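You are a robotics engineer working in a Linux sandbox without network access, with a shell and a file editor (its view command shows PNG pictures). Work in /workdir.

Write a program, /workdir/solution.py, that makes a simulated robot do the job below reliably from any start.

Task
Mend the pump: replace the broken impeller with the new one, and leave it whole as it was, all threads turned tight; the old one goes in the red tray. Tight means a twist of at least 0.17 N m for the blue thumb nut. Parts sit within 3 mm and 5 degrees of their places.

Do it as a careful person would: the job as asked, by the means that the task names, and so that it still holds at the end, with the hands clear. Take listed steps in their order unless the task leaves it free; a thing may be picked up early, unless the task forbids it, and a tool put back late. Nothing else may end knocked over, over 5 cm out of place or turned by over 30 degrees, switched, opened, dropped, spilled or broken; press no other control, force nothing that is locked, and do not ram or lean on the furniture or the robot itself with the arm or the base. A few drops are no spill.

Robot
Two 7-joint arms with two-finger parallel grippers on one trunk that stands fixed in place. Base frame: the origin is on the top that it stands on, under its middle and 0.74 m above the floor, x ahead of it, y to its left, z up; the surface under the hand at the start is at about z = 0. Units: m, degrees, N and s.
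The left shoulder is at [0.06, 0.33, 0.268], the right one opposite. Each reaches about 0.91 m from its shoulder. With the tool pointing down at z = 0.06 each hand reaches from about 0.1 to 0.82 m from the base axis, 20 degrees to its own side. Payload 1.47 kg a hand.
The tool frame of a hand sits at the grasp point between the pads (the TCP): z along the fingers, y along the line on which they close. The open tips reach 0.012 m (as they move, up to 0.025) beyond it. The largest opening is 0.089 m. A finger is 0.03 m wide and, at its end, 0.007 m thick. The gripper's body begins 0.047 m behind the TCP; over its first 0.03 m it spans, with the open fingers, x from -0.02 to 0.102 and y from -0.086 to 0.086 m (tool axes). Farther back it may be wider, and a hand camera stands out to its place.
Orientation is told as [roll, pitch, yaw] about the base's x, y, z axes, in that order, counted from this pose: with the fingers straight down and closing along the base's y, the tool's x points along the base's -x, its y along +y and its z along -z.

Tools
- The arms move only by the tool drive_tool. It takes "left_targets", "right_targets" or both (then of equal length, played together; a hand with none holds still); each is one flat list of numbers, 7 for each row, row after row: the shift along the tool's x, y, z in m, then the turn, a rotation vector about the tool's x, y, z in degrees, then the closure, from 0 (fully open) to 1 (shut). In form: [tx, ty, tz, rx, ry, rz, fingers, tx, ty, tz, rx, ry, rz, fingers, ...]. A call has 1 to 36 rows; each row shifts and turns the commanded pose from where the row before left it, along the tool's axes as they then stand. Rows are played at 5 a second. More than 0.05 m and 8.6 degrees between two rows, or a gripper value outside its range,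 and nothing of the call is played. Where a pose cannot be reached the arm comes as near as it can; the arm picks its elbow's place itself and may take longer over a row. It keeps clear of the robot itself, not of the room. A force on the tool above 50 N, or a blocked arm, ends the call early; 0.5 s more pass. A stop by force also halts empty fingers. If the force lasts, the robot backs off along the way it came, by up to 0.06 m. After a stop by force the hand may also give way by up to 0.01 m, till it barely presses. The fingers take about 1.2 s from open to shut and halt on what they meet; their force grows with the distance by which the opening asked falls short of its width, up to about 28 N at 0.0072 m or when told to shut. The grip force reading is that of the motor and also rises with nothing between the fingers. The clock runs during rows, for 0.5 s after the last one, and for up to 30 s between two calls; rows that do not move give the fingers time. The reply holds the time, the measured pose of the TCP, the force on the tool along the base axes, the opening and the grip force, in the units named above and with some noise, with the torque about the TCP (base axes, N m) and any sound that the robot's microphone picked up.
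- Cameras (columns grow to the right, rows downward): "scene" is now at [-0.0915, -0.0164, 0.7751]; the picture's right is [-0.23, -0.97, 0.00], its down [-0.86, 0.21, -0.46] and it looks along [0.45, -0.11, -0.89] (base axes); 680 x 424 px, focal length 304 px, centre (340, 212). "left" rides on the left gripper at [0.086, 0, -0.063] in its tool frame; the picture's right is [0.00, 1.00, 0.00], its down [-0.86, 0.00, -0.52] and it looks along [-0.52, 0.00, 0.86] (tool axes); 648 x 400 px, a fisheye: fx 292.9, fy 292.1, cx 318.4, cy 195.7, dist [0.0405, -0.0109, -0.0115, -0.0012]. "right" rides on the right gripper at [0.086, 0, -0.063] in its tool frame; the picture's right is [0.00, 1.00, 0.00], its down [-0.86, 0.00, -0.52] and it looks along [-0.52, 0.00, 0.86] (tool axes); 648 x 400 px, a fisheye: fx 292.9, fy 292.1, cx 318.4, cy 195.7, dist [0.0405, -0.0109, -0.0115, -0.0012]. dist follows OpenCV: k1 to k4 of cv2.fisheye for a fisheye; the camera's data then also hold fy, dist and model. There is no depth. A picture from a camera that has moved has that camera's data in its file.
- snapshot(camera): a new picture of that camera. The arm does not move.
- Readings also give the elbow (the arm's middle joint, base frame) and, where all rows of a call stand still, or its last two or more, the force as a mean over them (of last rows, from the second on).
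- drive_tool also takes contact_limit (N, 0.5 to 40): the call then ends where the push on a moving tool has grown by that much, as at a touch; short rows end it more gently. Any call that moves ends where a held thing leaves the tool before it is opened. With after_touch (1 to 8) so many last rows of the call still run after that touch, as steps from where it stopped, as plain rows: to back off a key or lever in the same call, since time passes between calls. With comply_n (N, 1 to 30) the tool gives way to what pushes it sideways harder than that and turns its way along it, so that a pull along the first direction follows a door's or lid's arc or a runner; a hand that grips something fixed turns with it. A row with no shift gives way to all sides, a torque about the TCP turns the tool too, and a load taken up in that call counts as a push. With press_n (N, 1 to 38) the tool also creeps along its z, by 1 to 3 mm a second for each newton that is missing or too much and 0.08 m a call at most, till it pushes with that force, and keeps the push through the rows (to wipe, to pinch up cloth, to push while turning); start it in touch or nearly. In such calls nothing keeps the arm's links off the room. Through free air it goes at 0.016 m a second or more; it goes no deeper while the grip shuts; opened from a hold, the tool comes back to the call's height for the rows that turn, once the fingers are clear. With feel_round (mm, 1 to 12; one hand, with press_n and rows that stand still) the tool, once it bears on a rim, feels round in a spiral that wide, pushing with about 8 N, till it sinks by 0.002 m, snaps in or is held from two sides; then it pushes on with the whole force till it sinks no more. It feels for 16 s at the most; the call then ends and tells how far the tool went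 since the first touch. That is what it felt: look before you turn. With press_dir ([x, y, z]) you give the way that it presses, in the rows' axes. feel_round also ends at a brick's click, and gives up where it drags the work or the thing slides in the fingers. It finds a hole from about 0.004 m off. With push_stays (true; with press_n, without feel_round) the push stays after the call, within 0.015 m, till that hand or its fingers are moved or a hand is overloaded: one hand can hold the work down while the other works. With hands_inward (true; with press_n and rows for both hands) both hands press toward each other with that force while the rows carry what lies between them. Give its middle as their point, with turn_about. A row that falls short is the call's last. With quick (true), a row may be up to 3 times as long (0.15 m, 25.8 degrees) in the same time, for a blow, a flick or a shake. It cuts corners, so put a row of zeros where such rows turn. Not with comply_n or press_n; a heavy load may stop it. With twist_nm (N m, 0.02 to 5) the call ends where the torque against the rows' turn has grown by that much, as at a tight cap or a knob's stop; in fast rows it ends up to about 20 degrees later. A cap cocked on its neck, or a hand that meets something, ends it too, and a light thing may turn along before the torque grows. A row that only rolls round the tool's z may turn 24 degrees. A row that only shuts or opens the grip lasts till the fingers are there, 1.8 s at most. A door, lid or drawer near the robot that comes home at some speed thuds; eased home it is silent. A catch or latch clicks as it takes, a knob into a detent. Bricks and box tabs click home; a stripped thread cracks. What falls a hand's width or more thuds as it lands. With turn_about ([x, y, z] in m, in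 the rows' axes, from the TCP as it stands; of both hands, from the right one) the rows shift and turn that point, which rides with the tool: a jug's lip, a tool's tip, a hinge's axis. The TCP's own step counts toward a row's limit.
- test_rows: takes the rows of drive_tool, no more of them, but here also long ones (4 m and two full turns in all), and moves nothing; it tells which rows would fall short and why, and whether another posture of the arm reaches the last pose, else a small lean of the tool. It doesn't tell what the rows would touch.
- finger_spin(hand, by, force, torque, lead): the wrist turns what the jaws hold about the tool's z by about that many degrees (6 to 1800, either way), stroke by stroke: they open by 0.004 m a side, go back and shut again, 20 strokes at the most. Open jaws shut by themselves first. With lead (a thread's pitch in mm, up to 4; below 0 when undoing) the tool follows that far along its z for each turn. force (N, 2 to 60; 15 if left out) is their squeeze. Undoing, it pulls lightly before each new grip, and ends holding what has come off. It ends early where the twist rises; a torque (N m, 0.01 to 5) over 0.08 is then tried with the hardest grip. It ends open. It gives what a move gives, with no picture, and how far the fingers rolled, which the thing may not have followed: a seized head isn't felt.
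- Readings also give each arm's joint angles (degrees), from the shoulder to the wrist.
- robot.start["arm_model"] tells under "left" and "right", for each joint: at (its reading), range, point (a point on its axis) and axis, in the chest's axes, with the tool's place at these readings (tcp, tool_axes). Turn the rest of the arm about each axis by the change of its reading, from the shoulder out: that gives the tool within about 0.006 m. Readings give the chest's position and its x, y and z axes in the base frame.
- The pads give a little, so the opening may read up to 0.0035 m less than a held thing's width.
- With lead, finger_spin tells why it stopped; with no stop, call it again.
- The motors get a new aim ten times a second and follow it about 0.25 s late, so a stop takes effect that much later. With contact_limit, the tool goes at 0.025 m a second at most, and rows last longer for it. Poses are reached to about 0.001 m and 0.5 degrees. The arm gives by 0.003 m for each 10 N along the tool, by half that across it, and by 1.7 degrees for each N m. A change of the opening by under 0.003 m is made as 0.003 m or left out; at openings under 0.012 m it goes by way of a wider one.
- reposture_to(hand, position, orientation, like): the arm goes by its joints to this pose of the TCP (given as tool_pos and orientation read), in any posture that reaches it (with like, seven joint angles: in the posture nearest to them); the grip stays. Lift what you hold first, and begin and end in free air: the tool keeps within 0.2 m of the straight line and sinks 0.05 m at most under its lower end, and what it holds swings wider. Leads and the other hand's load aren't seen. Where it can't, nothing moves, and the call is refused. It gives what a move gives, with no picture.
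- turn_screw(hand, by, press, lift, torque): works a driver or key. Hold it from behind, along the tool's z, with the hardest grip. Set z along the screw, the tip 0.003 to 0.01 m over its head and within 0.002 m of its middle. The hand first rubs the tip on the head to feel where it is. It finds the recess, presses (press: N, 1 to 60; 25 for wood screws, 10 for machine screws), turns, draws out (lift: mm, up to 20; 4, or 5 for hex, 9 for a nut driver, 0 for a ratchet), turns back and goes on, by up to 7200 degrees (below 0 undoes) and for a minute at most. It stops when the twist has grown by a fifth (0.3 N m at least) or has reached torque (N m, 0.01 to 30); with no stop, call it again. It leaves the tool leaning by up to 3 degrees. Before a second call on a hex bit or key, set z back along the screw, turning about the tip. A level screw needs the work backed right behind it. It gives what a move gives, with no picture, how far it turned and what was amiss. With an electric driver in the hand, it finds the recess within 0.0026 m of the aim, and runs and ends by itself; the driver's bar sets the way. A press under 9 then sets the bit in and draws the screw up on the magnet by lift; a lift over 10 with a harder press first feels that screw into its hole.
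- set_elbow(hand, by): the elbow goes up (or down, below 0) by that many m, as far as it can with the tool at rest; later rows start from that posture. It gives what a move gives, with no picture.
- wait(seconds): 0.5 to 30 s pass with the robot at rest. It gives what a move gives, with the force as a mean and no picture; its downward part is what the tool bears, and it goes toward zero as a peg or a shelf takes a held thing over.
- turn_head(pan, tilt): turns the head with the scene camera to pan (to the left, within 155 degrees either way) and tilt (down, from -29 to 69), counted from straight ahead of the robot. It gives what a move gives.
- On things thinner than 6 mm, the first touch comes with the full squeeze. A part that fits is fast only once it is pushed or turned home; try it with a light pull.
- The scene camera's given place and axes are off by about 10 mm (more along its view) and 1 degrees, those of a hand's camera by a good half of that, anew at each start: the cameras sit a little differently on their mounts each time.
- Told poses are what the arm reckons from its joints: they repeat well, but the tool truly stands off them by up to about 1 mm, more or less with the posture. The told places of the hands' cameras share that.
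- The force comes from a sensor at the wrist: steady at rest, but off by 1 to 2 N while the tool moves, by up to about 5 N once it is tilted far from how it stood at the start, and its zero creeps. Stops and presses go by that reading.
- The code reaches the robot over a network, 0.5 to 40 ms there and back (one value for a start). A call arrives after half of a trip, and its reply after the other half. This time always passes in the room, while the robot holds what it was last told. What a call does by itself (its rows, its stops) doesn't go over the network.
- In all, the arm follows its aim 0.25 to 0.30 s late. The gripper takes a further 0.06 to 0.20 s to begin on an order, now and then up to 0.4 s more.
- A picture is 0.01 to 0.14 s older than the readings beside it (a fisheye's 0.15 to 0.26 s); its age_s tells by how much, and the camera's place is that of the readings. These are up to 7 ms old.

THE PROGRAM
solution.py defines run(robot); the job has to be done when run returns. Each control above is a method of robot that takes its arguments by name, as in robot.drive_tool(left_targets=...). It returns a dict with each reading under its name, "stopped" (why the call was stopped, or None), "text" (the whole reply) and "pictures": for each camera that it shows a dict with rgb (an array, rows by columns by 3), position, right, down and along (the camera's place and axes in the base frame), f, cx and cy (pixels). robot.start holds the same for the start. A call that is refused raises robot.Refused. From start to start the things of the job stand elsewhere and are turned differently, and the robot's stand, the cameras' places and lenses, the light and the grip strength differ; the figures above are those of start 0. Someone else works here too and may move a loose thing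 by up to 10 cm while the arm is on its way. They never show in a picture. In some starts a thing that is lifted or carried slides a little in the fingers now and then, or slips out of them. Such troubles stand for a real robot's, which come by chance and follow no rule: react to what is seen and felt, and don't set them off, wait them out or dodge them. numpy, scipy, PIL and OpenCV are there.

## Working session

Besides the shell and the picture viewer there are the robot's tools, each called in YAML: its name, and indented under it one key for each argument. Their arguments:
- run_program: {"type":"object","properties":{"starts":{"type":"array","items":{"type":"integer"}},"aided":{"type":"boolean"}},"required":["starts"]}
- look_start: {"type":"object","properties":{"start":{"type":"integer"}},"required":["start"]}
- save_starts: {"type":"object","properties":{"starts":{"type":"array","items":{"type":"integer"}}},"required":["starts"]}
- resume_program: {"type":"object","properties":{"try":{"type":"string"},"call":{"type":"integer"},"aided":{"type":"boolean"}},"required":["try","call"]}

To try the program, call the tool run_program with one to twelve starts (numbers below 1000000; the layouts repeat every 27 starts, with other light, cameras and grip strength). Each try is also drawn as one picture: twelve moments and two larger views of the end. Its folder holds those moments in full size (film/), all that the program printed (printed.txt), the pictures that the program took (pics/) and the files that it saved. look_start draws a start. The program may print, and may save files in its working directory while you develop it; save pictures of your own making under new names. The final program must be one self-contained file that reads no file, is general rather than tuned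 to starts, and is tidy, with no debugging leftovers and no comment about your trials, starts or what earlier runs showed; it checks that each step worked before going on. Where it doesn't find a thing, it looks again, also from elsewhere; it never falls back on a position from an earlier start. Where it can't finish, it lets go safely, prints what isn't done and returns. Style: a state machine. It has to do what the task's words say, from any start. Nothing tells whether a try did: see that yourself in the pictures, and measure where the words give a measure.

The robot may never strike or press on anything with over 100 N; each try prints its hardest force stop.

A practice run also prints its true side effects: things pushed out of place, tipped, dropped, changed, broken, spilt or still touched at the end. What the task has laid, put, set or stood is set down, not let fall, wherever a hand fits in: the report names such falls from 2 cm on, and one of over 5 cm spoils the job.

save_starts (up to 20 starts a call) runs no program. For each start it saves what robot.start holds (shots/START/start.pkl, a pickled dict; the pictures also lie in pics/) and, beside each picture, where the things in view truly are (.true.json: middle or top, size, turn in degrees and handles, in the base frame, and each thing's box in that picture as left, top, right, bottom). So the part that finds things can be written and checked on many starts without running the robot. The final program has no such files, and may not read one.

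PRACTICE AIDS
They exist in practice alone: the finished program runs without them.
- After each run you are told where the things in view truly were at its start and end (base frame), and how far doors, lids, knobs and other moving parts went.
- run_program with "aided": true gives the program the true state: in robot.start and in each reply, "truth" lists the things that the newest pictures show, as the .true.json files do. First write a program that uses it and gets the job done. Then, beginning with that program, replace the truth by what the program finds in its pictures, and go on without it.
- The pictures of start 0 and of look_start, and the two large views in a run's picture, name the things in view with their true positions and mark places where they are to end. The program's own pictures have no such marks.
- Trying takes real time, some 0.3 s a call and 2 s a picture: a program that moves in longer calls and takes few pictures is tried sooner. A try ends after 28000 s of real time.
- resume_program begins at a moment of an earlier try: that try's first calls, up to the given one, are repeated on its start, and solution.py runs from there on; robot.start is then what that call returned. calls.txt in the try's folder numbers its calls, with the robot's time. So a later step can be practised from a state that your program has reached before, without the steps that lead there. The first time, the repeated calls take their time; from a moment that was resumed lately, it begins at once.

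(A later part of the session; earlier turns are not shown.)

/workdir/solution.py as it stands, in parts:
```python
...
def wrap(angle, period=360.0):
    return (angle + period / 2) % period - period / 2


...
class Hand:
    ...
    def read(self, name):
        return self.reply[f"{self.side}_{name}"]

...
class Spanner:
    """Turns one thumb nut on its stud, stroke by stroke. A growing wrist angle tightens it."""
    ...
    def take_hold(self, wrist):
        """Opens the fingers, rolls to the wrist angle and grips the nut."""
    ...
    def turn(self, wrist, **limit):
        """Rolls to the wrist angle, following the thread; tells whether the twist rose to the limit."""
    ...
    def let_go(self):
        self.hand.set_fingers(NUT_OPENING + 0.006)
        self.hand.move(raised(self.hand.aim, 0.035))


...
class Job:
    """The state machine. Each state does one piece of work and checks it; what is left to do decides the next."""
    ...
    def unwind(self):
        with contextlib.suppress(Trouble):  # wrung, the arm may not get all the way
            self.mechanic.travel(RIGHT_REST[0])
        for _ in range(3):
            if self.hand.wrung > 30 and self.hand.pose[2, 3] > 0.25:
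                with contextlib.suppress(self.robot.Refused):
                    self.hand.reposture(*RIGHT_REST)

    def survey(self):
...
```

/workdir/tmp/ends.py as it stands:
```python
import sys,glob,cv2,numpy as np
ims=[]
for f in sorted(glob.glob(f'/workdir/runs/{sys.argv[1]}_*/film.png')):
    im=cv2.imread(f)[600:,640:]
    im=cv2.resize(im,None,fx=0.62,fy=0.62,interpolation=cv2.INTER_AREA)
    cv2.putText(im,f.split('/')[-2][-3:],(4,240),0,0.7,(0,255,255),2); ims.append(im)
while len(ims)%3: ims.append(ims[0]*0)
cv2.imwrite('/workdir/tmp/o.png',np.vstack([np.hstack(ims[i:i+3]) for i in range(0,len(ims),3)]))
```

View /workdir/tmp/o.png

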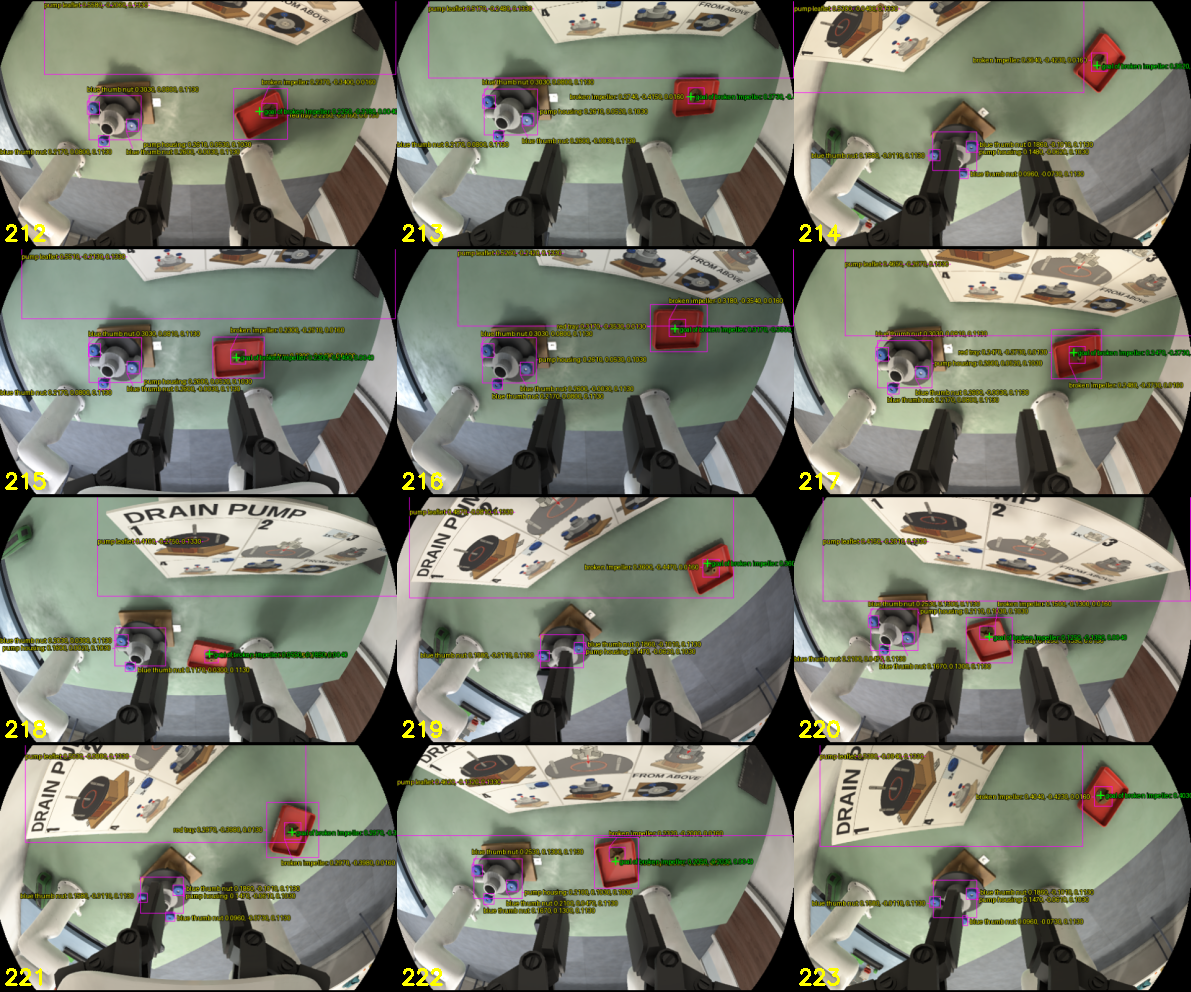

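run_program:
  starts: [224,225,226,227,228,229,230,231,232,233,234,235]

```text
start 224: the program ran to its end; ended at 840 s after 449 calls; force stops 0; side effects: none; picture: runs/046_start224/film.png
truly, at the start (base frame, m): new impeller middle [0.241, -0.35, 0.012], turned 31.0 degrees; pump housing middle [0.147, -0.062, 0.103], turned -45.0 degrees; blue thumb nut middle [0.186, -0.101, 0.113], turned -45.0 degrees; blue thumb nut middle [0.158, -0.011, 0.113], turned -45.0 degrees; blue thumb nut middle [0.096, -0.073, 0.113], turned -45.0 degrees; broken impeller middle [0.148, -0.064, 0.086], turned -45.0 degrees; red tray inside top [0.35, -0.441, 0.004], turned 139.0 degrees; red tray middle [0.35, -0.441, 0.013], turned 139.0 degrees; pump leaflet middle [0.504, -0.019, 0.133], turned -27.0 degrees
truly, at the end (base frame, m): new impeller middle [0.148, -0.063, 0.086], turned 135.0 degrees; pump housing middle [0.147, -0.061, 0.103], turned -45.0 degrees; blue thumb nut middle [0.186, -0.101, 0.113], turned 30.0 degrees; blue thumb nut middle [0.158, -0.011, 0.113], turned 49.0 degrees; blue thumb nut middle [0.096, -0.073, 0.113], turned -60.0 degrees; broken impeller middle [0.351, -0.44, 0.016], turned -124.0 degrees; red tray inside top [0.35, -0.441, 0.004], turned 139.0 degrees; pump leaflet middle [0.504, -0.019, 0.133], turned -27.0 degrees
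The pump is mended.

start 225: the program ran to its end; ended at 843 s after 454 calls; force stops 0; side effects: none; picture: runs/046_start225/film.png
truly, at the start (base frame, m): new impeller middle [0.321, -0.197, 0.012], turned -154.0 degrees; pump housing middle [0.147, -0.062, 0.103], turned -45.0 degrees; blue thumb nut middle [0.186, -0.101, 0.113], turned -45.0 degrees; blue thumb nut middle [0.158, -0.011, 0.113], turned -45.0 degrees; blue thumb nut middle [0.096, -0.073, 0.113], turned -45.0 degrees; broken impeller middle [0.148, -0.064, 0.086], turned -45.0 degrees; red tray inside top [0.339, -0.44, 0.004], turned -80.0 degrees; pump leaflet middle [0.473, -0.002, 0.133], turned -33.0 degrees; red tray middle [0.339, -0.44, 0.013], turned -80.0 degrees
truly, at the end (base frame, m): new impeller middle [0.149, -0.063, 0.086], turned -135.0 degrees; pump housing middle [0.147, -0.062, 0.103], turned -45.0 degrees; blue thumb nut middle [0.186, -0.101, 0.113], turned 25.0 degrees; blue thumb nut middle [0.158, -0.011, 0.113], turned 9.0 degrees; blue thumb nut middle [0.096, -0.073, 0.113], turned -95.0 degrees; broken impeller middle [0.34, -0.441, 0.016], turned -131.0 degrees; red tray inside top [0.339, -0.44, 0.004], turned -80.0 degrees; pump leaflet middle [0.473, -0.002, 0.133], turned -33.0 degrees
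The pump is mended.

start 226: the program ran to its end; ended at 884 s after 492 calls; force stops 0; side effects: none; picture: runs/046_start226/film.png
truly, at the start (base frame, m): new impeller middle [0.144, -0.218, 0.012], turned 12.0 degrees; pump housing middle [0.21, -0.047, 0.103], turned -90.0 degrees; blue thumb nut middle [0.21, -0.103, 0.113], turned -90.0 degrees; blue thumb nut middle [0.253, -0.02, 0.113], turned -90.0 degrees; blue thumb nut middle [0.167, -0.02, 0.113], turned -90.0 degrees; broken impeller middle [0.21, -0.05, 0.086], turned -90.0 degrees; red tray inside top [0.023, -0.156, 0.004], turned -87.0 degrees; pump leaflet middle [0.506, -0.204, 0.133], turned -101.0 degrees
truly, at the end (base frame, m): new impeller middle [0.21, -0.05, 0.086], turned 0.0 degrees; pump housing middle [0.21, -0.048, 0.103], turned -90.0 degrees; blue thumb nut middle [0.21, -0.103, 0.113], turned -51.0 degrees; blue thumb nut middle [0.253, -0.02, 0.113], turned -99.0 degrees; blue thumb nut middle [0.167, -0.02, 0.113], turned -37.0 degrees; broken impeller middle [0.025, -0.156, 0.016], turned -25.0 degrees; red tray inside top [0.023, -0.156, 0.004], turned -87.0 degrees; pump leaflet middle [0.506, -0.204, 0.133], turned -101.0 degrees
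While putting a nut on its stud: the nut is not where it was seen
The pump is mended.

start 227: the program ran to its end; ended at 895 s after 478 calls; force stops 0; side effects: none; picture: runs/046_start227/film.png
truly, at the start (base frame, m): new impeller middle [0.32, -0.011, 0.012], turned -44.0 degrees; pump housing middle [0.26, 0.103, 0.103], turned -90.0 degrees; blue thumb nut middle [0.26, 0.047, 0.113], turned -90.0 degrees; blue thumb nut middle [0.303, 0.131, 0.113], turned -90.0 degrees; blue thumb nut middle [0.217, 0.13, 0.113], turned -90.0 degrees; red tray inside top [0.166, -0.051, 0.004], turned -117.0 degrees; pump leaflet middle [0.546, -0.148, 0.133], turned -88.0 degrees; red tray middle [0.166, -0.051, 0.013], turned -117.0 degrees
truly, at the end (base frame, m): new impeller middle [0.26, 0.1, 0.086], turned 0.0 degrees; pump housing middle [0.261, 0.103, 0.103], turned -90.0 degrees; blue thumb nut middle [0.26, 0.047, 0.113], turned 0.0 degrees; blue thumb nut middle [0.303, 0.131, 0.113], turned -41.0 degrees; blue thumb nut middle [0.217, 0.13, 0.113], turned -34.0 degrees; broken impeller middle [0.164, -0.053, 0.016], turned -99.0 degrees; red tray inside top [0.166, -0.051, 0.004], turned -117.0 degrees; pump leaflet middle [0.546, -0.148, 0.133], turned -88.0 degrees; red tray middle [0.166, -0.051, 0.013], turned -117.0 degrees
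The pump is mended.

start 228: the program ran to its end; ended at 845 s after 457 calls; force stops 0; side effects: none; picture: runs/046_start228/film.png
truly, at the start (base frame, m): new impeller middle [0.371, -0.205, 0.012], turned -110.0 degrees; pump housing middle [0.147, -0.062, 0.103], turned -45.0 degrees; blue thumb nut middle [0.186, -0.101, 0.113], turned -45.0 degrees; blue thumb nut middle [0.158, -0.011, 0.113], turned -45.0 degrees; blue thumb nut middle [0.096, -0.073, 0.113], turned -45.0 degrees; broken impeller middle [0.148, -0.064, 0.086], turned -45.0 degrees; red tray inside top [0.371, -0.371, 0.004], turned 45.0 degrees; pump leaflet middle [0.496, -0.006, 0.133], turned -57.0 degrees; red tray middle [0.371, -0.371, 0.013], turned 45.0 degrees
truly, at the end (base frame, m): new impeller middle [0.148, -0.063, 0.086], turned -45.0 degrees; pump housing middle [0.147, -0.061, 0.103], turned -45.0 degrees; blue thumb nut middle [0.186, -0.101, 0.113], turned -48.0 degrees; blue thumb nut middle [0.158, -0.011, 0.113], turned -20.0 degrees; blue thumb nut middle [0.096, -0.073, 0.113], turned -54.0 degrees; broken impeller middle [0.372, -0.372, 0.016], turned 162.0 degrees; red tray inside top [0.371, -0.371, 0.004], turned 45.0 degrees; pump leaflet middle [0.496, -0.006, 0.133], turned -57.0 degrees; red tray middle [0.371, -0.371, 0.013], turned 45.0 degrees
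The pump is mended.

start 229: the program ran to its end; ended at 879 s after 493 calls; force stops 0; side effects: none; picture: runs/046_start229/film.png
truly, at the start (base frame, m): new impeller middle [0.249, -0.147, 0.012], turned 2.0 degrees; pump housing middle [0.21, 0.103, 0.103], turned -90.0 degrees; blue thumb nut middle [0.21, 0.047, 0.113], turned -90.0 degrees; blue thumb nut middle [0.253, 0.13, 0.113], turned -90.0 degrees; blue thumb nut middle [0.167, 0.13, 0.113], turned -90.0 degrees; red tray inside top [0.085, -0.16, 0.004], turned -125.0 degrees; pump leaflet middle [0.484, -0.016, 0.133], turned -91.0 degrees; pencil case middle [0.536, 0.525, 0.03], turned -83.0 degrees
truly, at the end (base frame, m): new impeller middle [0.21, 0.1, 0.086], turned 0.0 degrees; pump housing middle [0.211, 0.103, 0.103], turned -90.0 degrees; blue thumb nut middle [0.21, 0.047, 0.113], turned -38.0 degrees; blue thumb nut middle [0.253, 0.13, 0.113], turned -71.0 degrees; blue thumb nut middle [0.167, 0.13, 0.113], turned -50.0 degrees; broken impeller middle [0.099, -0.143, 0.016], turned -103.0 degrees; red tray inside top [0.085, -0.16, 0.004], turned -125.0 degrees; pump leaflet middle [0.484, -0.016, 0.133], turned -91.0 degrees; red tray middle [0.085, -0.16, 0.013], turned -125.0 degrees
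The pump is mended.

start 230: the program ran to its end; ended at 957 s after 515 calls; force stops 0; side effects: none; picture: runs/046_start230/film.png
truly, at the start (base frame, m): new impeller middle [0.334, -0.053, 0.012], turned 98.0 degrees; pump housing middle [0.26, 0.103, 0.103], turned -90.0 degrees; blue thumb nut middle [0.26, 0.047, 0.113], turned -90.0 degrees; blue thumb nut middle [0.303, 0.131, 0.113], turned -90.0 degrees; blue thumb nut middle [0.217, 0.13, 0.113], turned -90.0 degrees; broken impeller middle [0.26, 0.1, 0.086], turned -90.0 degrees; red tray inside top [0.229, -0.241, 0.004], turned 25.0 degrees; pump leaflet middle [0.545, -0.166, 0.133], turned -71.0 degrees; red tray middle [0.229, -0.241, 0.013], turned 25.0 degrees
truly, at the end (base frame, m): new impeller middle [0.26, 0.1, 0.086], turned 0.0 degrees; pump housing middle [0.26, 0.103, 0.103], turned -90.0 degrees; blue thumb nut middle [0.26, 0.047, 0.113], turned -26.0 degrees; blue thumb nut middle [0.303, 0.131, 0.113], turned -86.0 degrees; blue thumb nut middle [0.217, 0.13, 0.113], turned 20.0 degrees; broken impeller middle [0.253, -0.23, 0.016], turned -134.0 degrees; red tray inside top [0.229, -0.241, 0.004], turned 25.0 degrees; pump leaflet middle [0.545, -0.166, 0.133], turned -71.0 degrees; red tray middle [0.229, -0.241, 0.013], turned 25.0 degrees
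The pump is mended.

start 231: the program ran to its end; ended at 847 s after 495 calls; force stops 0; side effects: none; picture: runs/046_start231/film.png
truly, at the start (base frame, m): new impeller middle [0.322, -0.245, 0.012], turned 176.0 degrees; pump housing middle [0.21, 0.003, 0.103], turned -90.0 degrees; blue thumb nut middle [0.21, -0.053, 0.113], turned -90.0 degrees; blue thumb nut middle [0.253, 0.03, 0.113], turned -90.0 degrees; blue thumb nut middle [0.167, 0.03, 0.113], turned -90.0 degrees; broken impeller middle [0.21, 0.0, 0.086], turned -90.0 degrees; red tray inside top [0.083, -0.184, 0.004], turned -93.0 degrees; pump leaflet middle [0.548, -0.215, 0.133], turned -88.0 degrees
truly, at the end (base frame, m): new impeller middle [0.21, 0.0, 0.086], turned 180.0 degrees; pump housing middle [0.21, 0.003, 0.103], turned -90.0 degrees; blue thumb nut middle [0.21, -0.053, 0.113], turned -132.0 degrees; blue thumb nut middle [0.253, 0.03, 0.113], turned -121.0 degrees; blue thumb nut middle [0.167, 0.03, 0.113], turned -38.0 degrees; broken impeller middle [0.085, -0.16, 0.016], turned -15.0 degrees; red tray inside top [0.083, -0.184, 0.004], turned -93.0 degrees; pump leaflet middle [0.548, -0.215, 0.133], turned -88.0 degrees
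The pump is mended.

start 232: the program ran to its end; ended at 1225 s after 598 calls; force stops 0; side effects: none; picture: runs/046_start232/film.png
truly, at the start (base frame, m): new impeller middle [0.141, -0.047, 0.012], turned -70.0 degrees; pump housing middle [0.21, 0.103, 0.103], turned -90.0 degrees; blue thumb nut middle [0.21, 0.047, 0.113], turned -90.0 degrees; blue thumb nut middle [0.253, 0.13, 0.113], turned -90.0 degrees; blue thumb nut middle [0.167, 0.13, 0.113], turned -90.0 degrees; broken impeller middle [0.21, 0.1, 0.086], turned -90.0 degrees; red tray inside top [0.195, -0.191, 0.004], turned 156.0 degrees; pump leaflet middle [0.447, -0.033, 0.133], turned -85.0 degrees; red tray middle [0.195, -0.191, 0.013], turned 156.0 degrees
truly, at the end (base frame, m): new impeller middle [0.21, 0.1, 0.086], turned -90.0 degrees; pump housing middle [0.21, 0.102, 0.103], turned -90.0 degrees; blue thumb nut middle [0.21, 0.047, 0.113], turned -161.0 degrees; blue thumb nut middle [0.253, 0.13, 0.113], turned -36.0 degrees; blue thumb nut middle [0.167, 0.13, 0.113], turned -115.0 degrees; broken impeller middle [0.195, -0.192, 0.016], turned -45.0 degrees; red tray inside top [0.195, -0.191, 0.004], turned 156.0 degrees; pump leaflet middle [0.447, -0.033, 0.133], turned -85.0 degrees; red tray middle [0.195, -0.191, 0.013], turned 156.0 degrees
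While taking a nut off: stopped in row 11 (right hand): the held thing left the tool; the commanded pose is now the measured one
While standing a fallen part up: there is no room to take hold of the nut
While fitting the new impeller: the new impeller is not where it was seen
The pump is mended.

start 233: the program ran to its end; ended at 862 s after 472 calls; force stops 0; side effects: none; picture: runs/046_start233/film.png
truly, at the start (base frame, m): new impeller middle [0.172, 0.126, 0.012], turned -24.0 degrees; pump housing middle [0.26, 0.103, 0.103], turned -90.0 degrees; blue thumb nut middle [0.26, 0.047, 0.113], turned -90.0 degrees; blue thumb nut middle [0.303, 0.131, 0.113], turned -90.0 degrees; blue thumb nut middle [0.217, 0.13, 0.113], turned -90.0 degrees; broken impeller middle [0.26, 0.1, 0.086], turned -90.0 degrees; red tray inside top [0.243, -0.118, 0.004], turned 167.0 degrees; pump leaflet middle [0.523, -0.12, 0.133], turned -92.0 degrees; red tray middle [0.243, -0.118, 0.013], turned 167.0 degrees
truly, at the end (base frame, m): new impeller middle [0.26, 0.101, 0.086], turned 180.0 degrees; pump housing middle [0.26, 0.103, 0.103], turned -90.0 degrees; blue thumb nut middle [0.26, 0.047, 0.113], turned -71.0 degrees; blue thumb nut middle [0.303, 0.131, 0.113], turned -61.0 degrees; blue thumb nut middle [0.217, 0.13, 0.113], turned 8.0 degrees; broken impeller middle [0.245, -0.119, 0.016], turned -105.0 degrees; red tray inside top [0.243, -0.118, 0.004], turned 167.0 degrees; pump leaflet middle [0.523, -0.12, 0.133], turned -92.0 degrees; red tray middle [0.243, -0.118, 0.013], turned 167.0 degrees
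The pump is mended.

start 234: the program ran to its end; ended at 907 s after 533 calls; force stops 0; side effects: none; picture: runs/046_start234/film.png
truly, at the start (base frame, m): new impeller middle [0.129, -0.203, 0.012], turned 58.0 degrees; pump housing middle [0.147, -0.062, 0.103], turned -45.0 degrees; blue thumb nut middle [0.186, -0.101, 0.113], turned -45.0 degrees; blue thumb nut middle [0.158, -0.011, 0.113], turned -45.0 degrees; blue thumb nut middle [0.096, -0.073, 0.113], turned -45.0 degrees; broken impeller middle [0.148, -0.064, 0.086], turned -45.0 degrees; red tray inside top [0.339, -0.376, 0.004], turned -20.0 degrees; pump leaflet middle [0.473, -0.052, 0.133], turned -32.0 degrees; red tray middle [0.339, -0.376, 0.013], turned -20.0 degrees
truly, at the end (base frame, m): new impeller middle [0.149, -0.063, 0.086], turned 45.0 degrees; pump housing middle [0.147, -0.062, 0.103], turned -45.0 degrees; blue thumb nut middle [0.186, -0.101, 0.113], turned -40.0 degrees; blue thumb nut middle [0.158, -0.011, 0.113], turned 15.0 degrees; blue thumb nut middle [0.096, -0.073, 0.113], turned -57.0 degrees; broken impeller middle [0.341, -0.375, 0.016], turned -109.0 degrees; red tray inside top [0.339, -0.376, 0.004], turned -20.0 degrees; pump leaflet middle [0.473, -0.052, 0.133], turned -32.0 degrees; red tray middle [0.339, -0.376, 0.013], turned -20.0 degrees
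While putting the housing back: the housing is not where it was seen
The pump is mended.

start 235: the program ran to its end; ended at 830 s after 471 calls; force stops 0; side effects: none; picture: runs/046_start235/film.png
truly, at the start (base frame, m): new impeller middle [0.201, -0.352, 0.012], turned -32.0 degrees; pump housing middle [0.147, -0.062, 0.103], turned -45.0 degrees; blue thumb nut middle [0.186, -0.101, 0.113], turned -45.0 degrees; blue thumb nut middle [0.158, -0.011, 0.113], turned -45.0 degrees; blue thumb nut middle [0.096, -0.073, 0.113], turned -45.0 degrees; broken impeller middle [0.148, -0.064, 0.086], turned -45.0 degrees; red tray inside top [0.367, -0.46, 0.004], turned -29.0 degrees; red tray middle [0.367, -0.46, 0.013], turned -29.0 degrees; pump leaflet middle [0.506, -0.056, 0.133], turned -62.0 degrees
truly, at the end (base frame, m): new impeller middle [0.149, -0.064, 0.086], turned 45.0 degrees; pump housing middle [0.147, -0.062, 0.103], turned -45.0 degrees; blue thumb nut middle [0.186, -0.101, 0.113], turned -36.0 degrees; blue thumb nut middle [0.158, -0.011, 0.113], turned -10.0 degrees; blue thumb nut middle [0.096, -0.073, 0.113], turned -61.0 degrees; broken impeller middle [0.37, -0.461, 0.016], turned -180.0 degrees; red tray inside top [0.367, -0.46, 0.004], turned -29.0 degrees; pump leaflet middle [0.506, -0.056, 0.133], turned -62.0 degrees
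The pump is mended.
```

```bash
cd /workdir; python3 tmp/ends.py 046
```

```text
(no output)
```

View /workdir/tmp/o.png

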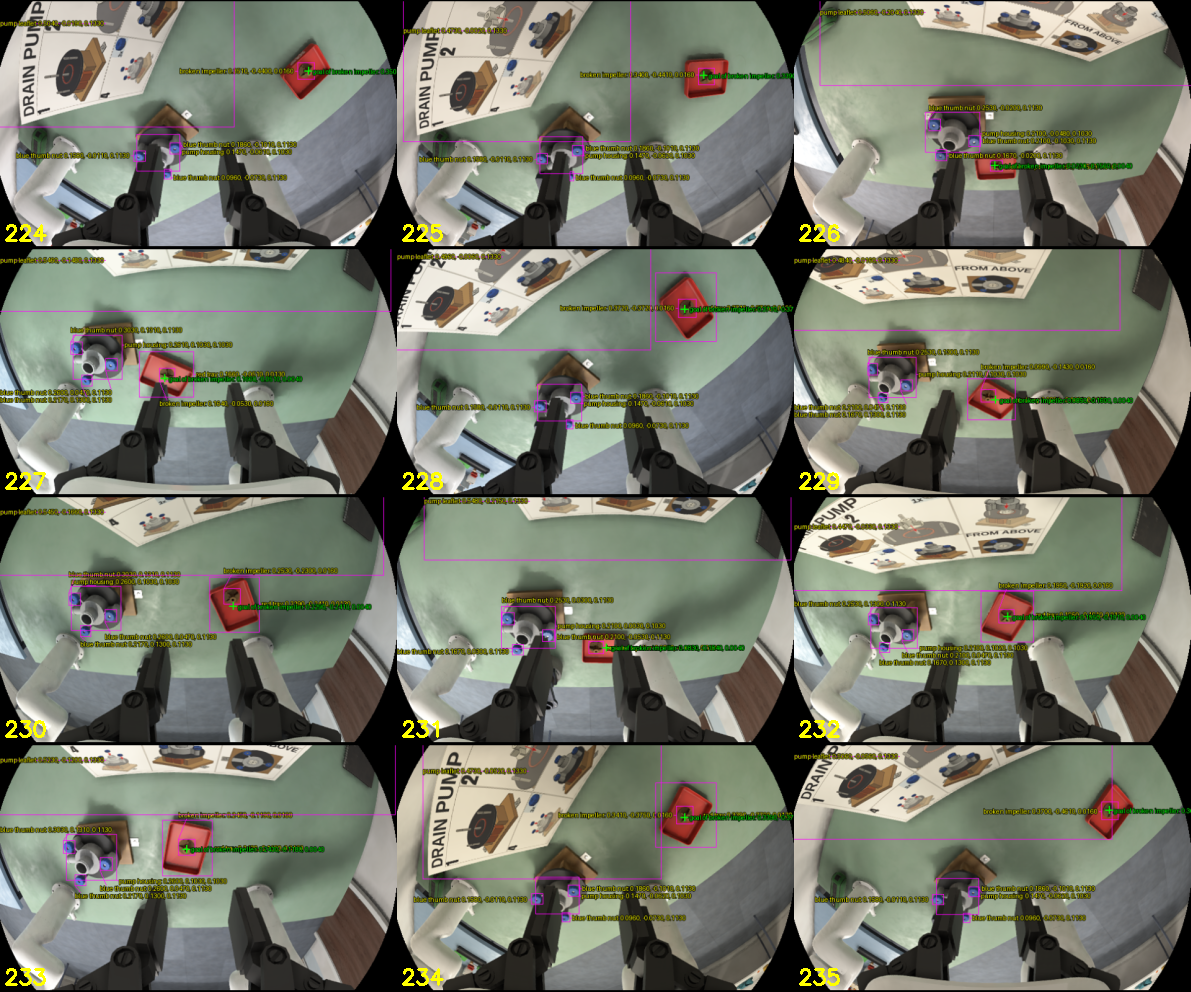

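run_program:
  starts: [236,237,238,239,240,241,242,243,244,245,246,247]

```text
start 236: the program ran to its end; ended at 824 s after 466 calls; force stops 0; side effects: none; picture: runs/047_start236/film.png
truly, at the start (base frame, m): new impeller middle [0.232, -0.163, 0.012], turned 11.0 degrees; pump housing middle [0.147, -0.062, 0.103], turned -45.0 degrees; blue thumb nut middle [0.186, -0.101, 0.113], turned -45.0 degrees; blue thumb nut middle [0.158, -0.011, 0.113], turned -45.0 degrees; blue thumb nut middle [0.096, -0.073, 0.113], turned -45.0 degrees; broken impeller middle [0.148, -0.064, 0.086], turned -45.0 degrees; red tray inside top [0.361, -0.424, 0.004], turned -66.0 degrees; red tray middle [0.361, -0.424, 0.013], turned -66.0 degrees; pump leaflet middle [0.529, -0.032, 0.133], turned -42.0 degrees
truly, at the end (base frame, m): new impeller middle [0.149, -0.063, 0.086], turned 45.0 degrees; pump housing middle [0.147, -0.062, 0.103], turned -45.0 degrees; blue thumb nut middle [0.186, -0.101, 0.113], turned 12.0 degrees; blue thumb nut middle [0.158, -0.011, 0.113], turned -15.0 degrees; blue thumb nut middle [0.096, -0.073, 0.113], turned -51.0 degrees; broken impeller middle [0.362, -0.425, 0.016], turned -136.0 degrees; red tray inside top [0.361, -0.424, 0.004], turned -66.0 degrees; pump leaflet middle [0.529, -0.032, 0.133], turned -42.0 degrees
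The pump is mended.

start 237: the program ran to its end; ended at 872 s after 539 calls; force stops 0; side effects: none; picture: runs/047_start237/film.png
truly, at the start (base frame, m): new impeller middle [0.116, -0.073, 0.012], turned -103.0 degrees; pump housing middle [0.21, -0.047, 0.103], turned -90.0 degrees; blue thumb nut middle [0.21, -0.103, 0.113], turned -90.0 degrees; blue thumb nut middle [0.253, -0.02, 0.113], turned -90.0 degrees; blue thumb nut middle [0.167, -0.02, 0.113], turned -90.0 degrees; broken impeller middle [0.21, -0.05, 0.086], turned -90.0 degrees; red tray inside top [0.177, -0.367, 0.004], turned 82.0 degrees; pump leaflet middle [0.484, -0.17, 0.133], turned -100.0 degrees
truly, at the end (base frame, m): new impeller middle [0.21, -0.05, 0.086], turned -180.0 degrees; pump housing middle [0.21, -0.048, 0.103], turned -90.0 degrees; blue thumb nut middle [0.21, -0.103, 0.113], turned -81.0 degrees; blue thumb nut middle [0.253, -0.02, 0.113], turned -52.0 degrees; blue thumb nut middle [0.167, -0.02, 0.113], turned 12.0 degrees; broken impeller middle [0.176, -0.367, 0.016], turned 139.0 degrees; red tray inside top [0.177, -0.367, 0.004], turned 82.0 degrees; pump leaflet middle [0.484, -0.17, 0.133], turned -100.0 degrees
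The pump is mended.

start 238: the program ran to its end; ended at 806 s after 453 calls; force stops 0; side effects: none; picture: runs/047_start238/film.png
truly, at the start (base frame, m): new impeller middle [0.28, -0.207, 0.012], turned -46.0 degrees; pump housing middle [0.21, -0.047, 0.103], turned -90.0 degrees; blue thumb nut middle [0.21, -0.103, 0.113], turned -90.0 degrees; blue thumb nut middle [0.253, -0.02, 0.113], turned -90.0 degrees; blue thumb nut middle [0.167, -0.02, 0.113], turned -90.0 degrees; red tray inside top [0.289, -0.34, 0.004], turned 149.0 degrees; pump leaflet middle [0.538, -0.294, 0.133], turned -95.0 degrees; red tray middle [0.289, -0.34, 0.013], turned 149.0 degrees
truly, at the end (base frame, m): new impeller middle [0.21, -0.049, 0.086], turned 0.0 degrees; pump housing middle [0.21, -0.047, 0.103], turned -90.0 degrees; blue thumb nut middle [0.21, -0.103, 0.113], turned -95.0 degrees; blue thumb nut middle [0.253, -0.02, 0.113], turned -81.0 degrees; blue thumb nut middle [0.167, -0.02, 0.113], turned -4.0 degrees; broken impeller middle [0.288, -0.342, 0.016], turned -150.0 degrees; red tray inside top [0.289, -0.34, 0.004], turned 149.0 degrees; pump leaflet middle [0.538, -0.294, 0.133], turned -95.0 degrees; red tray middle [0.289, -0.34, 0.013], turned 149.0 degrees
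The pump is mended.

start 239: the program ran to its end; ended at 924 s after 530 calls; force stops 0; side effects: none; picture: runs/047_start239/film.png
truly, at the start (base frame, m): new impeller middle [0.165, 0.054, 0.012], turned -158.0 degrees; pump housing middle [0.26, 0.053, 0.103], turned -90.0 degrees; blue thumb nut middle [0.26, -0.003, 0.113], turned -90.0 degrees; blue thumb nut middle [0.303, 0.08, 0.113], turned -90.0 degrees; blue thumb nut middle [0.217, 0.08, 0.113], turned -90.0 degrees; broken impeller middle [0.26, 0.05, 0.086], turned -90.0 degrees; red tray inside top [0.225, -0.318, 0.004], turned -60.0 degrees; pump leaflet middle [0.558, -0.206, 0.133], turned -102.0 degrees; red tray middle [0.225, -0.318, 0.013], turned -60.0 degrees
truly, at the end (base frame, m): new impeller middle [0.26, 0.051, 0.086], turned -180.0 degrees; pump housing middle [0.26, 0.052, 0.103], turned -90.0 degrees; blue thumb nut middle [0.26, -0.003, 0.113], turned -79.0 degrees; blue thumb nut middle [0.303, 0.08, 0.113], turned -58.0 degrees; blue thumb nut middle [0.217, 0.08, 0.113], turned 20.0 degrees; broken impeller middle [0.239, -0.339, 0.016], turned -161.0 degrees; red tray inside top [0.225, -0.318, 0.004], turned -60.0 degrees; pump leaflet middle [0.558, -0.206, 0.133], turned -102.0 degrees; red tray middle [0.225, -0.318, 0.013], turned -60.0 degrees
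The pump is mended.

start 240: the program ran to its end; ended at 1055 s after 545 calls; force stops 0; side effects: none; picture: runs/047_start240/film.png
truly, at the start (base frame, m): new impeller middle [0.398, 0.018, 0.012], turned 7.0 degrees; pump housing middle [0.26, 0.053, 0.103], turned -90.0 degrees; blue thumb nut middle [0.26, -0.003, 0.113], turned -90.0 degrees; blue thumb nut middle [0.303, 0.081, 0.113], turned -90.0 degrees; blue thumb nut middle [0.217, 0.08, 0.113], turned -90.0 degrees; broken impeller middle [0.26, 0.05, 0.086], turned -90.0 degrees; red tray inside top [0.273, -0.413, 0.004], turned -83.0 degrees; pump leaflet middle [0.517, -0.248, 0.133], turned -83.0 degrees; red tray middle [0.273, -0.413, 0.013], turned -83.0 degrees
truly, at the end (base frame, m): new impeller middle [0.26, 0.05, 0.086], turned 90.0 degrees; pump housing middle [0.26, 0.052, 0.103], turned -90.0 degrees; blue thumb nut middle [0.26, -0.003, 0.113], turned -53.0 degrees; blue thumb nut middle [0.303, 0.081, 0.113], turned 82.0 degrees; blue thumb nut middle [0.217, 0.08, 0.113], turned -38.0 degrees; broken impeller middle [0.274, -0.415, 0.016], turned -180.0 degrees; red tray inside top [0.273, -0.413, 0.004], turned -83.0 degrees; pump leaflet middle [0.517, -0.248, 0.133], turned -83.0 degrees
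While taking a nut off: stopped in row 17 (right hand): the held thing left the tool; the commanded pose is now the measured one
The pump is mended.

start 241: the program ran to its end; ended at 838 s after 457 calls; force stops 0; side effects: none; picture: runs/047_start241/film.png
truly, at the start (base frame, m): new impeller middle [0.386, -0.153, 0.012], turned 85.0 degrees; pump housing middle [0.147, -0.062, 0.103], turned -45.0 degrees; blue thumb nut middle [0.186, -0.101, 0.113], turned -45.0 degrees; blue thumb nut middle [0.158, -0.011, 0.113], turned -45.0 degrees; blue thumb nut middle [0.096, -0.073, 0.113], turned -45.0 degrees; broken impeller middle [0.148, -0.064, 0.086], turned -45.0 degrees; red tray inside top [0.362, -0.423, 0.004], turned -31.0 degrees; pump leaflet middle [0.53, -0.04, 0.133], turned -54.0 degrees; red tray middle [0.362, -0.423, 0.013], turned -31.0 degrees
truly, at the end (base frame, m): new impeller middle [0.149, -0.063, 0.086], turned -135.0 degrees; pump housing middle [0.147, -0.062, 0.103], turned -46.0 degrees; blue thumb nut middle [0.186, -0.101, 0.113], turned -52.0 degrees; blue thumb nut middle [0.158, -0.011, 0.113], turned -10.0 degrees; blue thumb nut middle [0.096, -0.073, 0.113], turned -37.0 degrees; broken impeller middle [0.363, -0.422, 0.016], turned -135.0 degrees; red tray inside top [0.362, -0.423, 0.004], turned -31.0 degrees; pump leaflet middle [0.53, -0.04, 0.133], turned -54.0 degrees
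The pump is mended.

start 242: the program ran to its end; ended at 1188 s after 784 calls; force stops 0; side effects: none; picture: runs/047_start242/film.png
truly, at the start (base frame, m): new impeller middle [0.372, -0.018, 0.012], turned -62.0 degrees; pump housing middle [0.26, 0.053, 0.103], turned -90.0 degrees; blue thumb nut middle [0.26, -0.003, 0.113], turned -90.0 degrees; blue thumb nut middle [0.303, 0.08, 0.113], turned -90.0 degrees; blue thumb nut middle [0.217, 0.08, 0.113], turned -90.0 degrees; broken impeller middle [0.26, 0.05, 0.086], turned -90.0 degrees; red tray inside top [0.23, -0.25, 0.004], turned -84.0 degrees; pump leaflet middle [0.551, -0.214, 0.133], turned -82.0 degrees; red tray middle [0.23, -0.25, 0.013], turned -84.0 degrees
truly, at the end (base frame, m): new impeller middle [0.26, 0.05, 0.086], turned -90.0 degrees; pump housing middle [0.26, 0.053, 0.103], turned -90.0 degrees; blue thumb nut middle [0.26, -0.003, 0.113], turned -10.0 degrees; blue thumb nut middle [0.303, 0.08, 0.113], turned -63.0 degrees; blue thumb nut middle [0.073, 0.543, 0.013], turned -70.0 degrees; broken impeller middle [0.23, -0.25, 0.016], turned -90.0 degrees; red tray inside top [0.23, -0.25, 0.004], turned -84.0 degrees; pump leaflet middle [0.551, -0.214, 0.133], turned -82.0 degrees; red tray middle [0.23, -0.25, 0.013], turned -84.0 degrees
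While taking the housing off: stopped in row 7 (right hand): the held thing left the tool; the commanded pose is now the measured one
While fitting the new impeller: the new impeller does not sit in its place
While putting a nut on its stud: stopped in row 5 (right hand): the held thing left the tool; the commanded pose is now the measured one
While putting a nut on its stud: stopped in row 8 (right hand): the held thing left the tool; the commanded pose is now the measured one
While looking for a part: the nut is not to be found
While looking for a part: the nut is not to be found
While looking for a part: the nut is not to be found
While looking for a part: the nut is not to be found
While looking for a part: the nut is not to be found
While looking for a part: the nut is not to be found
Not done: nut not in sight, not on its seat; nut not tightened; nut not tightened; nut not tightened.

start 243: the program ran to its end; ended at 943 s after 520 calls; force stops 0; side effects: none; picture: runs/047_start243/film.png
truly, at the start (base frame, m): new impeller middle [0.352, -0.229, 0.012], turned -42.0 degrees; pump housing middle [0.26, 0.053, 0.103], turned -90.0 degrees; blue thumb nut middle [0.26, -0.003, 0.113], turned -90.0 degrees; blue thumb nut middle [0.303, 0.081, 0.113], turned -90.0 degrees; blue thumb nut middle [0.217, 0.08, 0.113], turned -90.0 degrees; broken impeller middle [0.26, 0.05, 0.086], turned -90.0 degrees; red tray inside top [0.317, -0.353, 0.004], turned -84.0 degrees; pump leaflet middle [0.526, -0.242, 0.133], turned -98.0 degrees; red tray middle [0.317, -0.353, 0.013], turned -84.0 degrees
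truly, at the end (base frame, m): new impeller middle [0.26, 0.05, 0.086], turned -90.0 degrees; pump housing middle [0.26, 0.053, 0.103], turned -90.0 degrees; blue thumb nut middle [0.26, -0.003, 0.113], turned -28.0 degrees; blue thumb nut middle [0.303, 0.081, 0.113], turned -98.0 degrees; blue thumb nut middle [0.217, 0.08, 0.113], turned -95.0 degrees; broken impeller middle [0.318, -0.353, 0.016], turned 159.0 degrees; red tray inside top [0.317, -0.353, 0.004], turned -84.0 degrees; pump leaflet middle [0.526, -0.242, 0.133], turned -98.0 degrees; red tray middle [0.317, -0.353, 0.013], turned -84.0 degrees
While putting a nut on its stud: the nut is not where it was seen
The pump is mended.

start 244: the program ran to its end; ended at 806 s after 456 calls; force stops 0; side effects: none; picture: runs/047_start244/film.png
truly, at the start (base frame, m): new impeller middle [0.206, -0.24, 0.012], turned 46.0 degrees; pump housing middle [0.26, 0.053, 0.103], turned -90.0 degrees; blue thumb nut middle [0.26, -0.003, 0.113], turned -90.0 degrees; blue thumb nut middle [0.303, 0.081, 0.113], turned -90.0 degrees; blue thumb nut middle [0.217, 0.08, 0.113], turned -90.0 degrees; broken impeller middle [0.26, 0.05, 0.086], turned -90.0 degrees; red tray inside top [0.247, -0.373, 0.004], turned -72.0 degrees; pump leaflet middle [0.465, -0.267, 0.133], turned -93.0 degrees; red tray middle [0.247, -0.373, 0.013], turned -72.0 degrees
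truly, at the end (base frame, m): new impeller middle [0.26, 0.05, 0.086], turned 90.0 degrees; pump housing middle [0.26, 0.053, 0.103], turned -90.0 degrees; blue thumb nut middle [0.26, -0.003, 0.113], turned -18.0 degrees; blue thumb nut middle [0.303, 0.081, 0.113], turned -124.0 degrees; blue thumb nut middle [0.217, 0.08, 0.113], turned -35.0 degrees; broken impeller middle [0.247, -0.373, 0.016], turned 152.0 degrees; red tray inside top [0.247, -0.373, 0.004], turned -72.0 degrees; pump leaflet middle [0.465, -0.267, 0.133], turned -93.0 degrees; red tray middle [0.247, -0.373, 0.013], turned -72.0 degrees
The pump is mended.

start 245: the program ran to its end; ended at 915 s after 504 calls; force stops 0; side effects: none; picture: runs/047_start245/film.png
truly, at the start (base frame, m): new impeller middle [0.256, 0.027, 0.012], turned -135.0 degrees; pump housing middle [0.16, 0.003, 0.103], turned -90.0 degrees; blue thumb nut middle [0.16, -0.053, 0.113], turned -90.0 degrees; blue thumb nut middle [0.203, 0.03, 0.113], turned -90.0 degrees; blue thumb nut middle [0.117, 0.03, 0.113], turned -90.0 degrees; red tray inside top [0.055, -0.185, 0.004], turned -106.0 degrees; pump leaflet middle [0.416, -0.275, 0.133], turned -87.0 degrees; red tray middle [0.055, -0.185, 0.013], turned -106.0 degrees; pencil case middle [0.486, 0.425, 0.03], turned -83.0 degrees
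truly, at the end (base frame, m): new impeller middle [0.16, 0.001, 0.086], turned -90.0 degrees; pump housing middle [0.16, 0.003, 0.103], turned -90.0 degrees; blue thumb nut middle [0.16, -0.053, 0.113], turned -49.0 degrees; blue thumb nut middle [0.203, 0.03, 0.113], turned -80.0 degrees; blue thumb nut middle [0.117, 0.03, 0.113], turned -48.0 degrees; broken impeller middle [0.056, -0.185, 0.016], turned -75.0 degrees; red tray inside top [0.055, -0.185, 0.004], turned -106.0 degrees; pump leaflet middle [0.416, -0.275, 0.133], turned -87.0 degrees
While putting a nut on its stud: the nut is not where it was seen
The pump is mended.

start 246: the program ran to its end; ended at 1404 s after 740 calls; force stops 0; side effects: none; picture: runs/047_start246/film.png
truly, at the start (base frame, m): new impeller middle [0.261, -0.184, 0.012], turned -11.0 degrees; pump housing middle [0.147, -0.062, 0.103], turned -45.0 degrees; blue thumb nut middle [0.186, -0.101, 0.113], turned -45.0 degrees; blue thumb nut middle [0.158, -0.011, 0.113], turned -45.0 degrees; blue thumb nut middle [0.096, -0.073, 0.113], turned -45.0 degrees; broken impeller middle [0.148, -0.064, 0.086], turned -45.0 degrees; red tray inside top [0.36, -0.446, 0.004], turned -58.0 degrees; pump leaflet middle [0.487, -0.081, 0.133], turned -56.0 degrees; red tray middle [0.36, -0.446, 0.013], turned -58.0 degrees
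truly, at the end (base frame, m): new impeller middle [0.149, -0.063, 0.086], turned 45.0 degrees; pump housing middle [0.146, -0.061, 0.103], turned -45.0 degrees; blue thumb nut middle [0.186, -0.101, 0.113], turned 39.0 degrees; blue thumb nut middle [0.158, -0.011, 0.113], turned -165.0 degrees; blue thumb nut middle [0.096, -0.073, 0.113], turned 50.0 degrees; broken impeller middle [0.361, -0.446, 0.016], turned -137.0 degrees; red tray inside top [0.36, -0.446, 0.004], turned -58.0 degrees; pump leaflet middle [0.487, -0.081, 0.133], turned -56.0 degrees
While taking a nut off: stopped in row 8 (right hand): the held thing left the tool; the commanded pose is now the measured one
While standing a fallen part up: the arm falls short of its aim
While taking a nut off: stopped in row 1 (right hand): the held thing left the tool; the commanded pose is now the measured one
While putting a nut on its stud: the nut is not where it was seen
While putting a nut on its stud: there is no room to take hold of the nut
The pump is mended.

start 247: the program ran to its end; ended at 822 s after 462 calls; force stops 0; side effects: none; picture: runs/047_start247/film.png
truly, at the start (base frame, m): new impeller middle [0.315, 0.089, 0.012], turned -99.0 degrees; pump housing middle [0.21, 0.103, 0.103], turned -90.0 degrees; blue thumb nut middle [0.21, 0.047, 0.113], turned -90.0 degrees; blue thumb nut middle [0.253, 0.13, 0.113], turned -90.0 degrees; blue thumb nut middle [0.167, 0.13, 0.113], turned -90.0 degrees; broken impeller middle [0.21, 0.1, 0.086], turned -90.0 degrees; red tray inside top [0.124, -0.139, 0.004], turned 19.0 degrees; pump leaflet middle [0.415, -0.201, 0.133], turned -100.0 degrees; red tray middle [0.124, -0.139, 0.013], turned 19.0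 degrees; pencil case middle [0.536, 0.525, 0.03], turned -83.0 degrees
truly, at the end (base frame, m): new impeller middle [0.21, 0.1, 0.086], turned 0.0 degrees; pump housing middle [0.211, 0.103, 0.103], turned -90.0 degrees; blue thumb nut middle [0.21, 0.047, 0.113], turned -54.0 degrees; blue thumb nut middle [0.253, 0.13, 0.113], turned -126.0 degrees; blue thumb nut middle [0.167, 0.13, 0.113], turned 6.0 degrees; broken impeller middle [0.15, -0.131, 0.016], turned -103.0 degrees; red tray inside top [0.124, -0.139, 0.004], turned 19.0 degrees; pump leaflet middle [0.415, -0.201, 0.133], turned -100.0 degrees; red tray middle [0.124, -0.139, 0.013], turned 19.0 degrees
The pump is mended.
```

View /workdir/runs/047_start242/film.png

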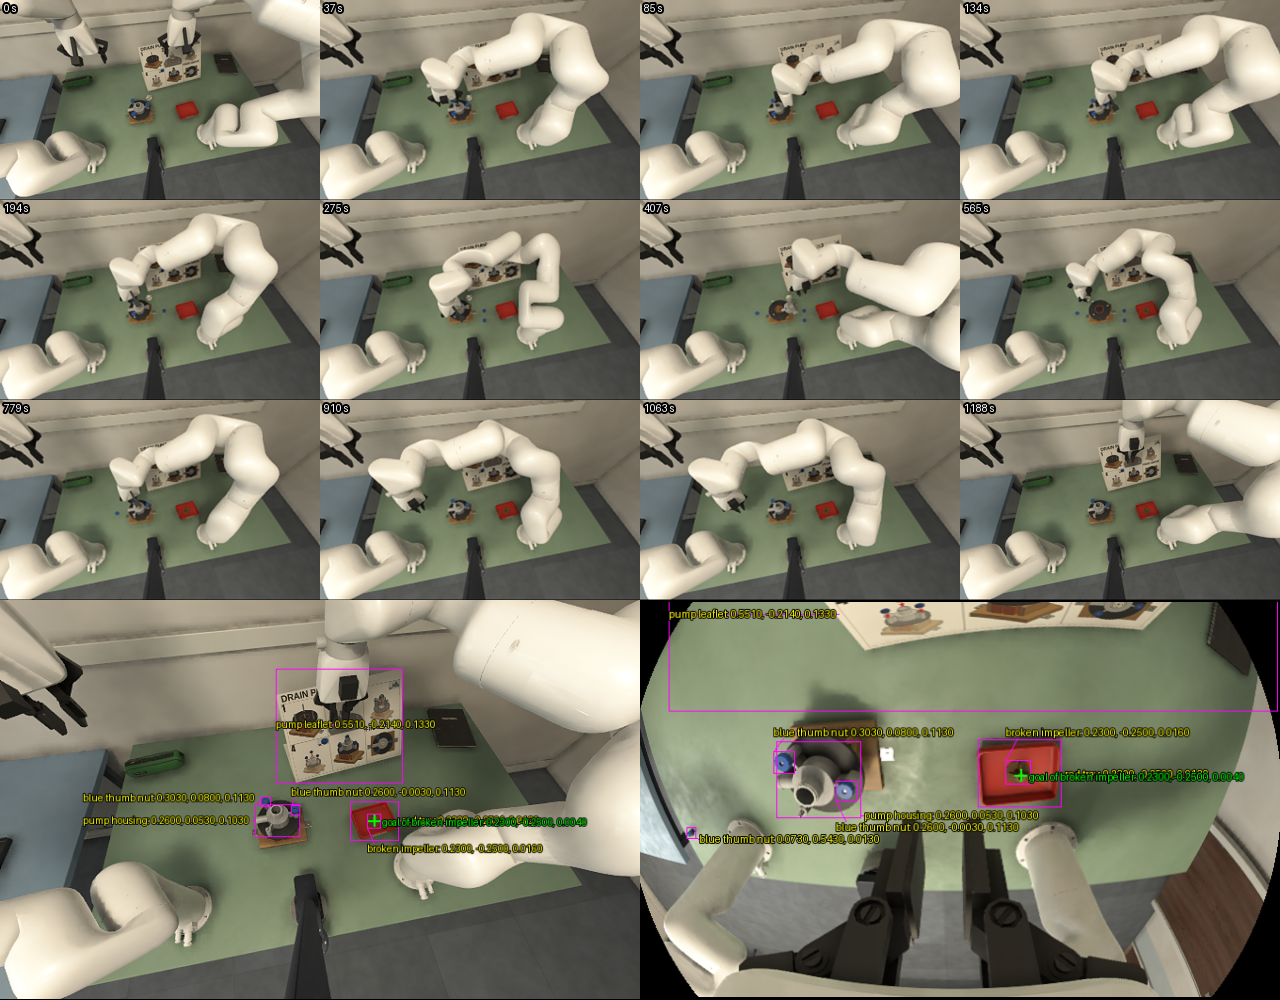

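```bash
cd /workdir; tail -2 runs/047_start247/calls.txt; tail -2 runs/047_start246/calls.txt; cmp solution.py tmp/solution_045.py && echo same
```

```text
461 818.6 s wait
462 821.8 s drive_tool
739 1401.5 s wait
740 1404.5 s drive_tool
same
```

```bash
cd /workdir; cp tmp/solution_045.py tmp/probe_tight.py; cat >> tmp/probe_tight.py <<'E'


def run(robot):
    robot.start["pictures"] = robot.snapshot(camera="right")["pictures"]
    job = Job(robot)
    job.unwind()
    job.survey()
    hand = job.hand

    def yaw(nut):
        t = robot.snapshot(camera="right")["truth"]
        t = t["things"] if isinstance(t, dict) else t
        c = [o for o in t if o["name"] == "blue thumb nut" and "centre" in o
             and np.linalg.norm(np.array(o["centre"][:2]) - nut.seat[:2, 3]) < 0.01]
        return c[0]["yaw"] if c else float("nan")

    for nut in job.bench.nuts:
        s = Spanner(job.mechanic, nut)
        s.take_hold(s.low)
        first, out = yaw(nut), []
        for wrist in range(s.low + 2, s.low + 31, 2):
            s.turn(wrist)
            tz = hand.read("ft_torque")[2] - s.idle_torque
            out.append(f"{tz:.2f}/{wrap(yaw(nut) - first):.0f}")
            if tz > 0.31:
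                break
        print("twist/turned:", " ".join(out))
        s.let_go()
E
cp tmp/probe_tight.py solution.py; python3 -c "import solution"
```

```text
(no output)
```

resume_program:
  try: "047_start247"
  call: 462
  aided: true

```text
start 247: the program ran to its end; ended at 942 s after 112 calls; force stops 0; side effects: none; picture: runs/048_start247/film.png
truly, at the start (base frame, m): new impeller middle [0.315, 0.089, 0.012], turned -99.0 degrees; pump housing middle [0.21, 0.103, 0.103], turned -90.0 degrees; blue thumb nut middle [0.21, 0.047, 0.113], turned -90.0 degrees; blue thumb nut middle [0.253, 0.13, 0.113], turned -90.0 degrees; blue thumb nut middle [0.167, 0.13, 0.113], turned -90.0 degrees; broken impeller middle [0.21, 0.1, 0.086], turned -90.0 degrees; red tray inside top [0.124, -0.139, 0.004], turned 19.0 degrees; pump leaflet middle [0.415, -0.201, 0.133], turned -100.0 degrees; red tray middle [0.124, -0.139, 0.013], turned 19.0 degrees; pencil case middle [0.536, 0.525, 0.03], turned -83.0 degrees
truly, at the end (base frame, m): new impeller middle [0.21, 0.1, 0.086], turned 0.0 degrees; pump housing middle [0.211, 0.103, 0.103], turned -90.0 degrees; blue thumb nut middle [0.21, 0.047, 0.113], turned -55.0 degrees; blue thumb nut middle [0.253, 0.13, 0.113], turned -128.0 degrees; blue thumb nut middle [0.167, 0.13, 0.113], turned 6.0 degrees; broken impeller middle [0.15, -0.131, 0.016], turned -103.0 degrees; red tray inside top [0.124, -0.139, 0.004], turned 19.0 degrees; red tray middle [0.124, -0.139, 0.013], turned 19.0 degrees; pump leaflet middle [0.415, -0.201, 0.133], turned -100.0 degrees
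twist/turned: 0.13/0 0.19/0 0.17/-1 0.03/-1 0.19/-1 0.19/-1 0.31/-1 0.32/-1
twist/turned: 0.31/-1 0.30/-1 0.23/-1 0.24/-1 0.29/-1 0.21/-1 0.18/-1 0.20/-2 0.17/-2 0.10/-2 0.17/-2 0.28/-2 0.25/-2 0.35/-2
twist/turned: 0.34/0
```

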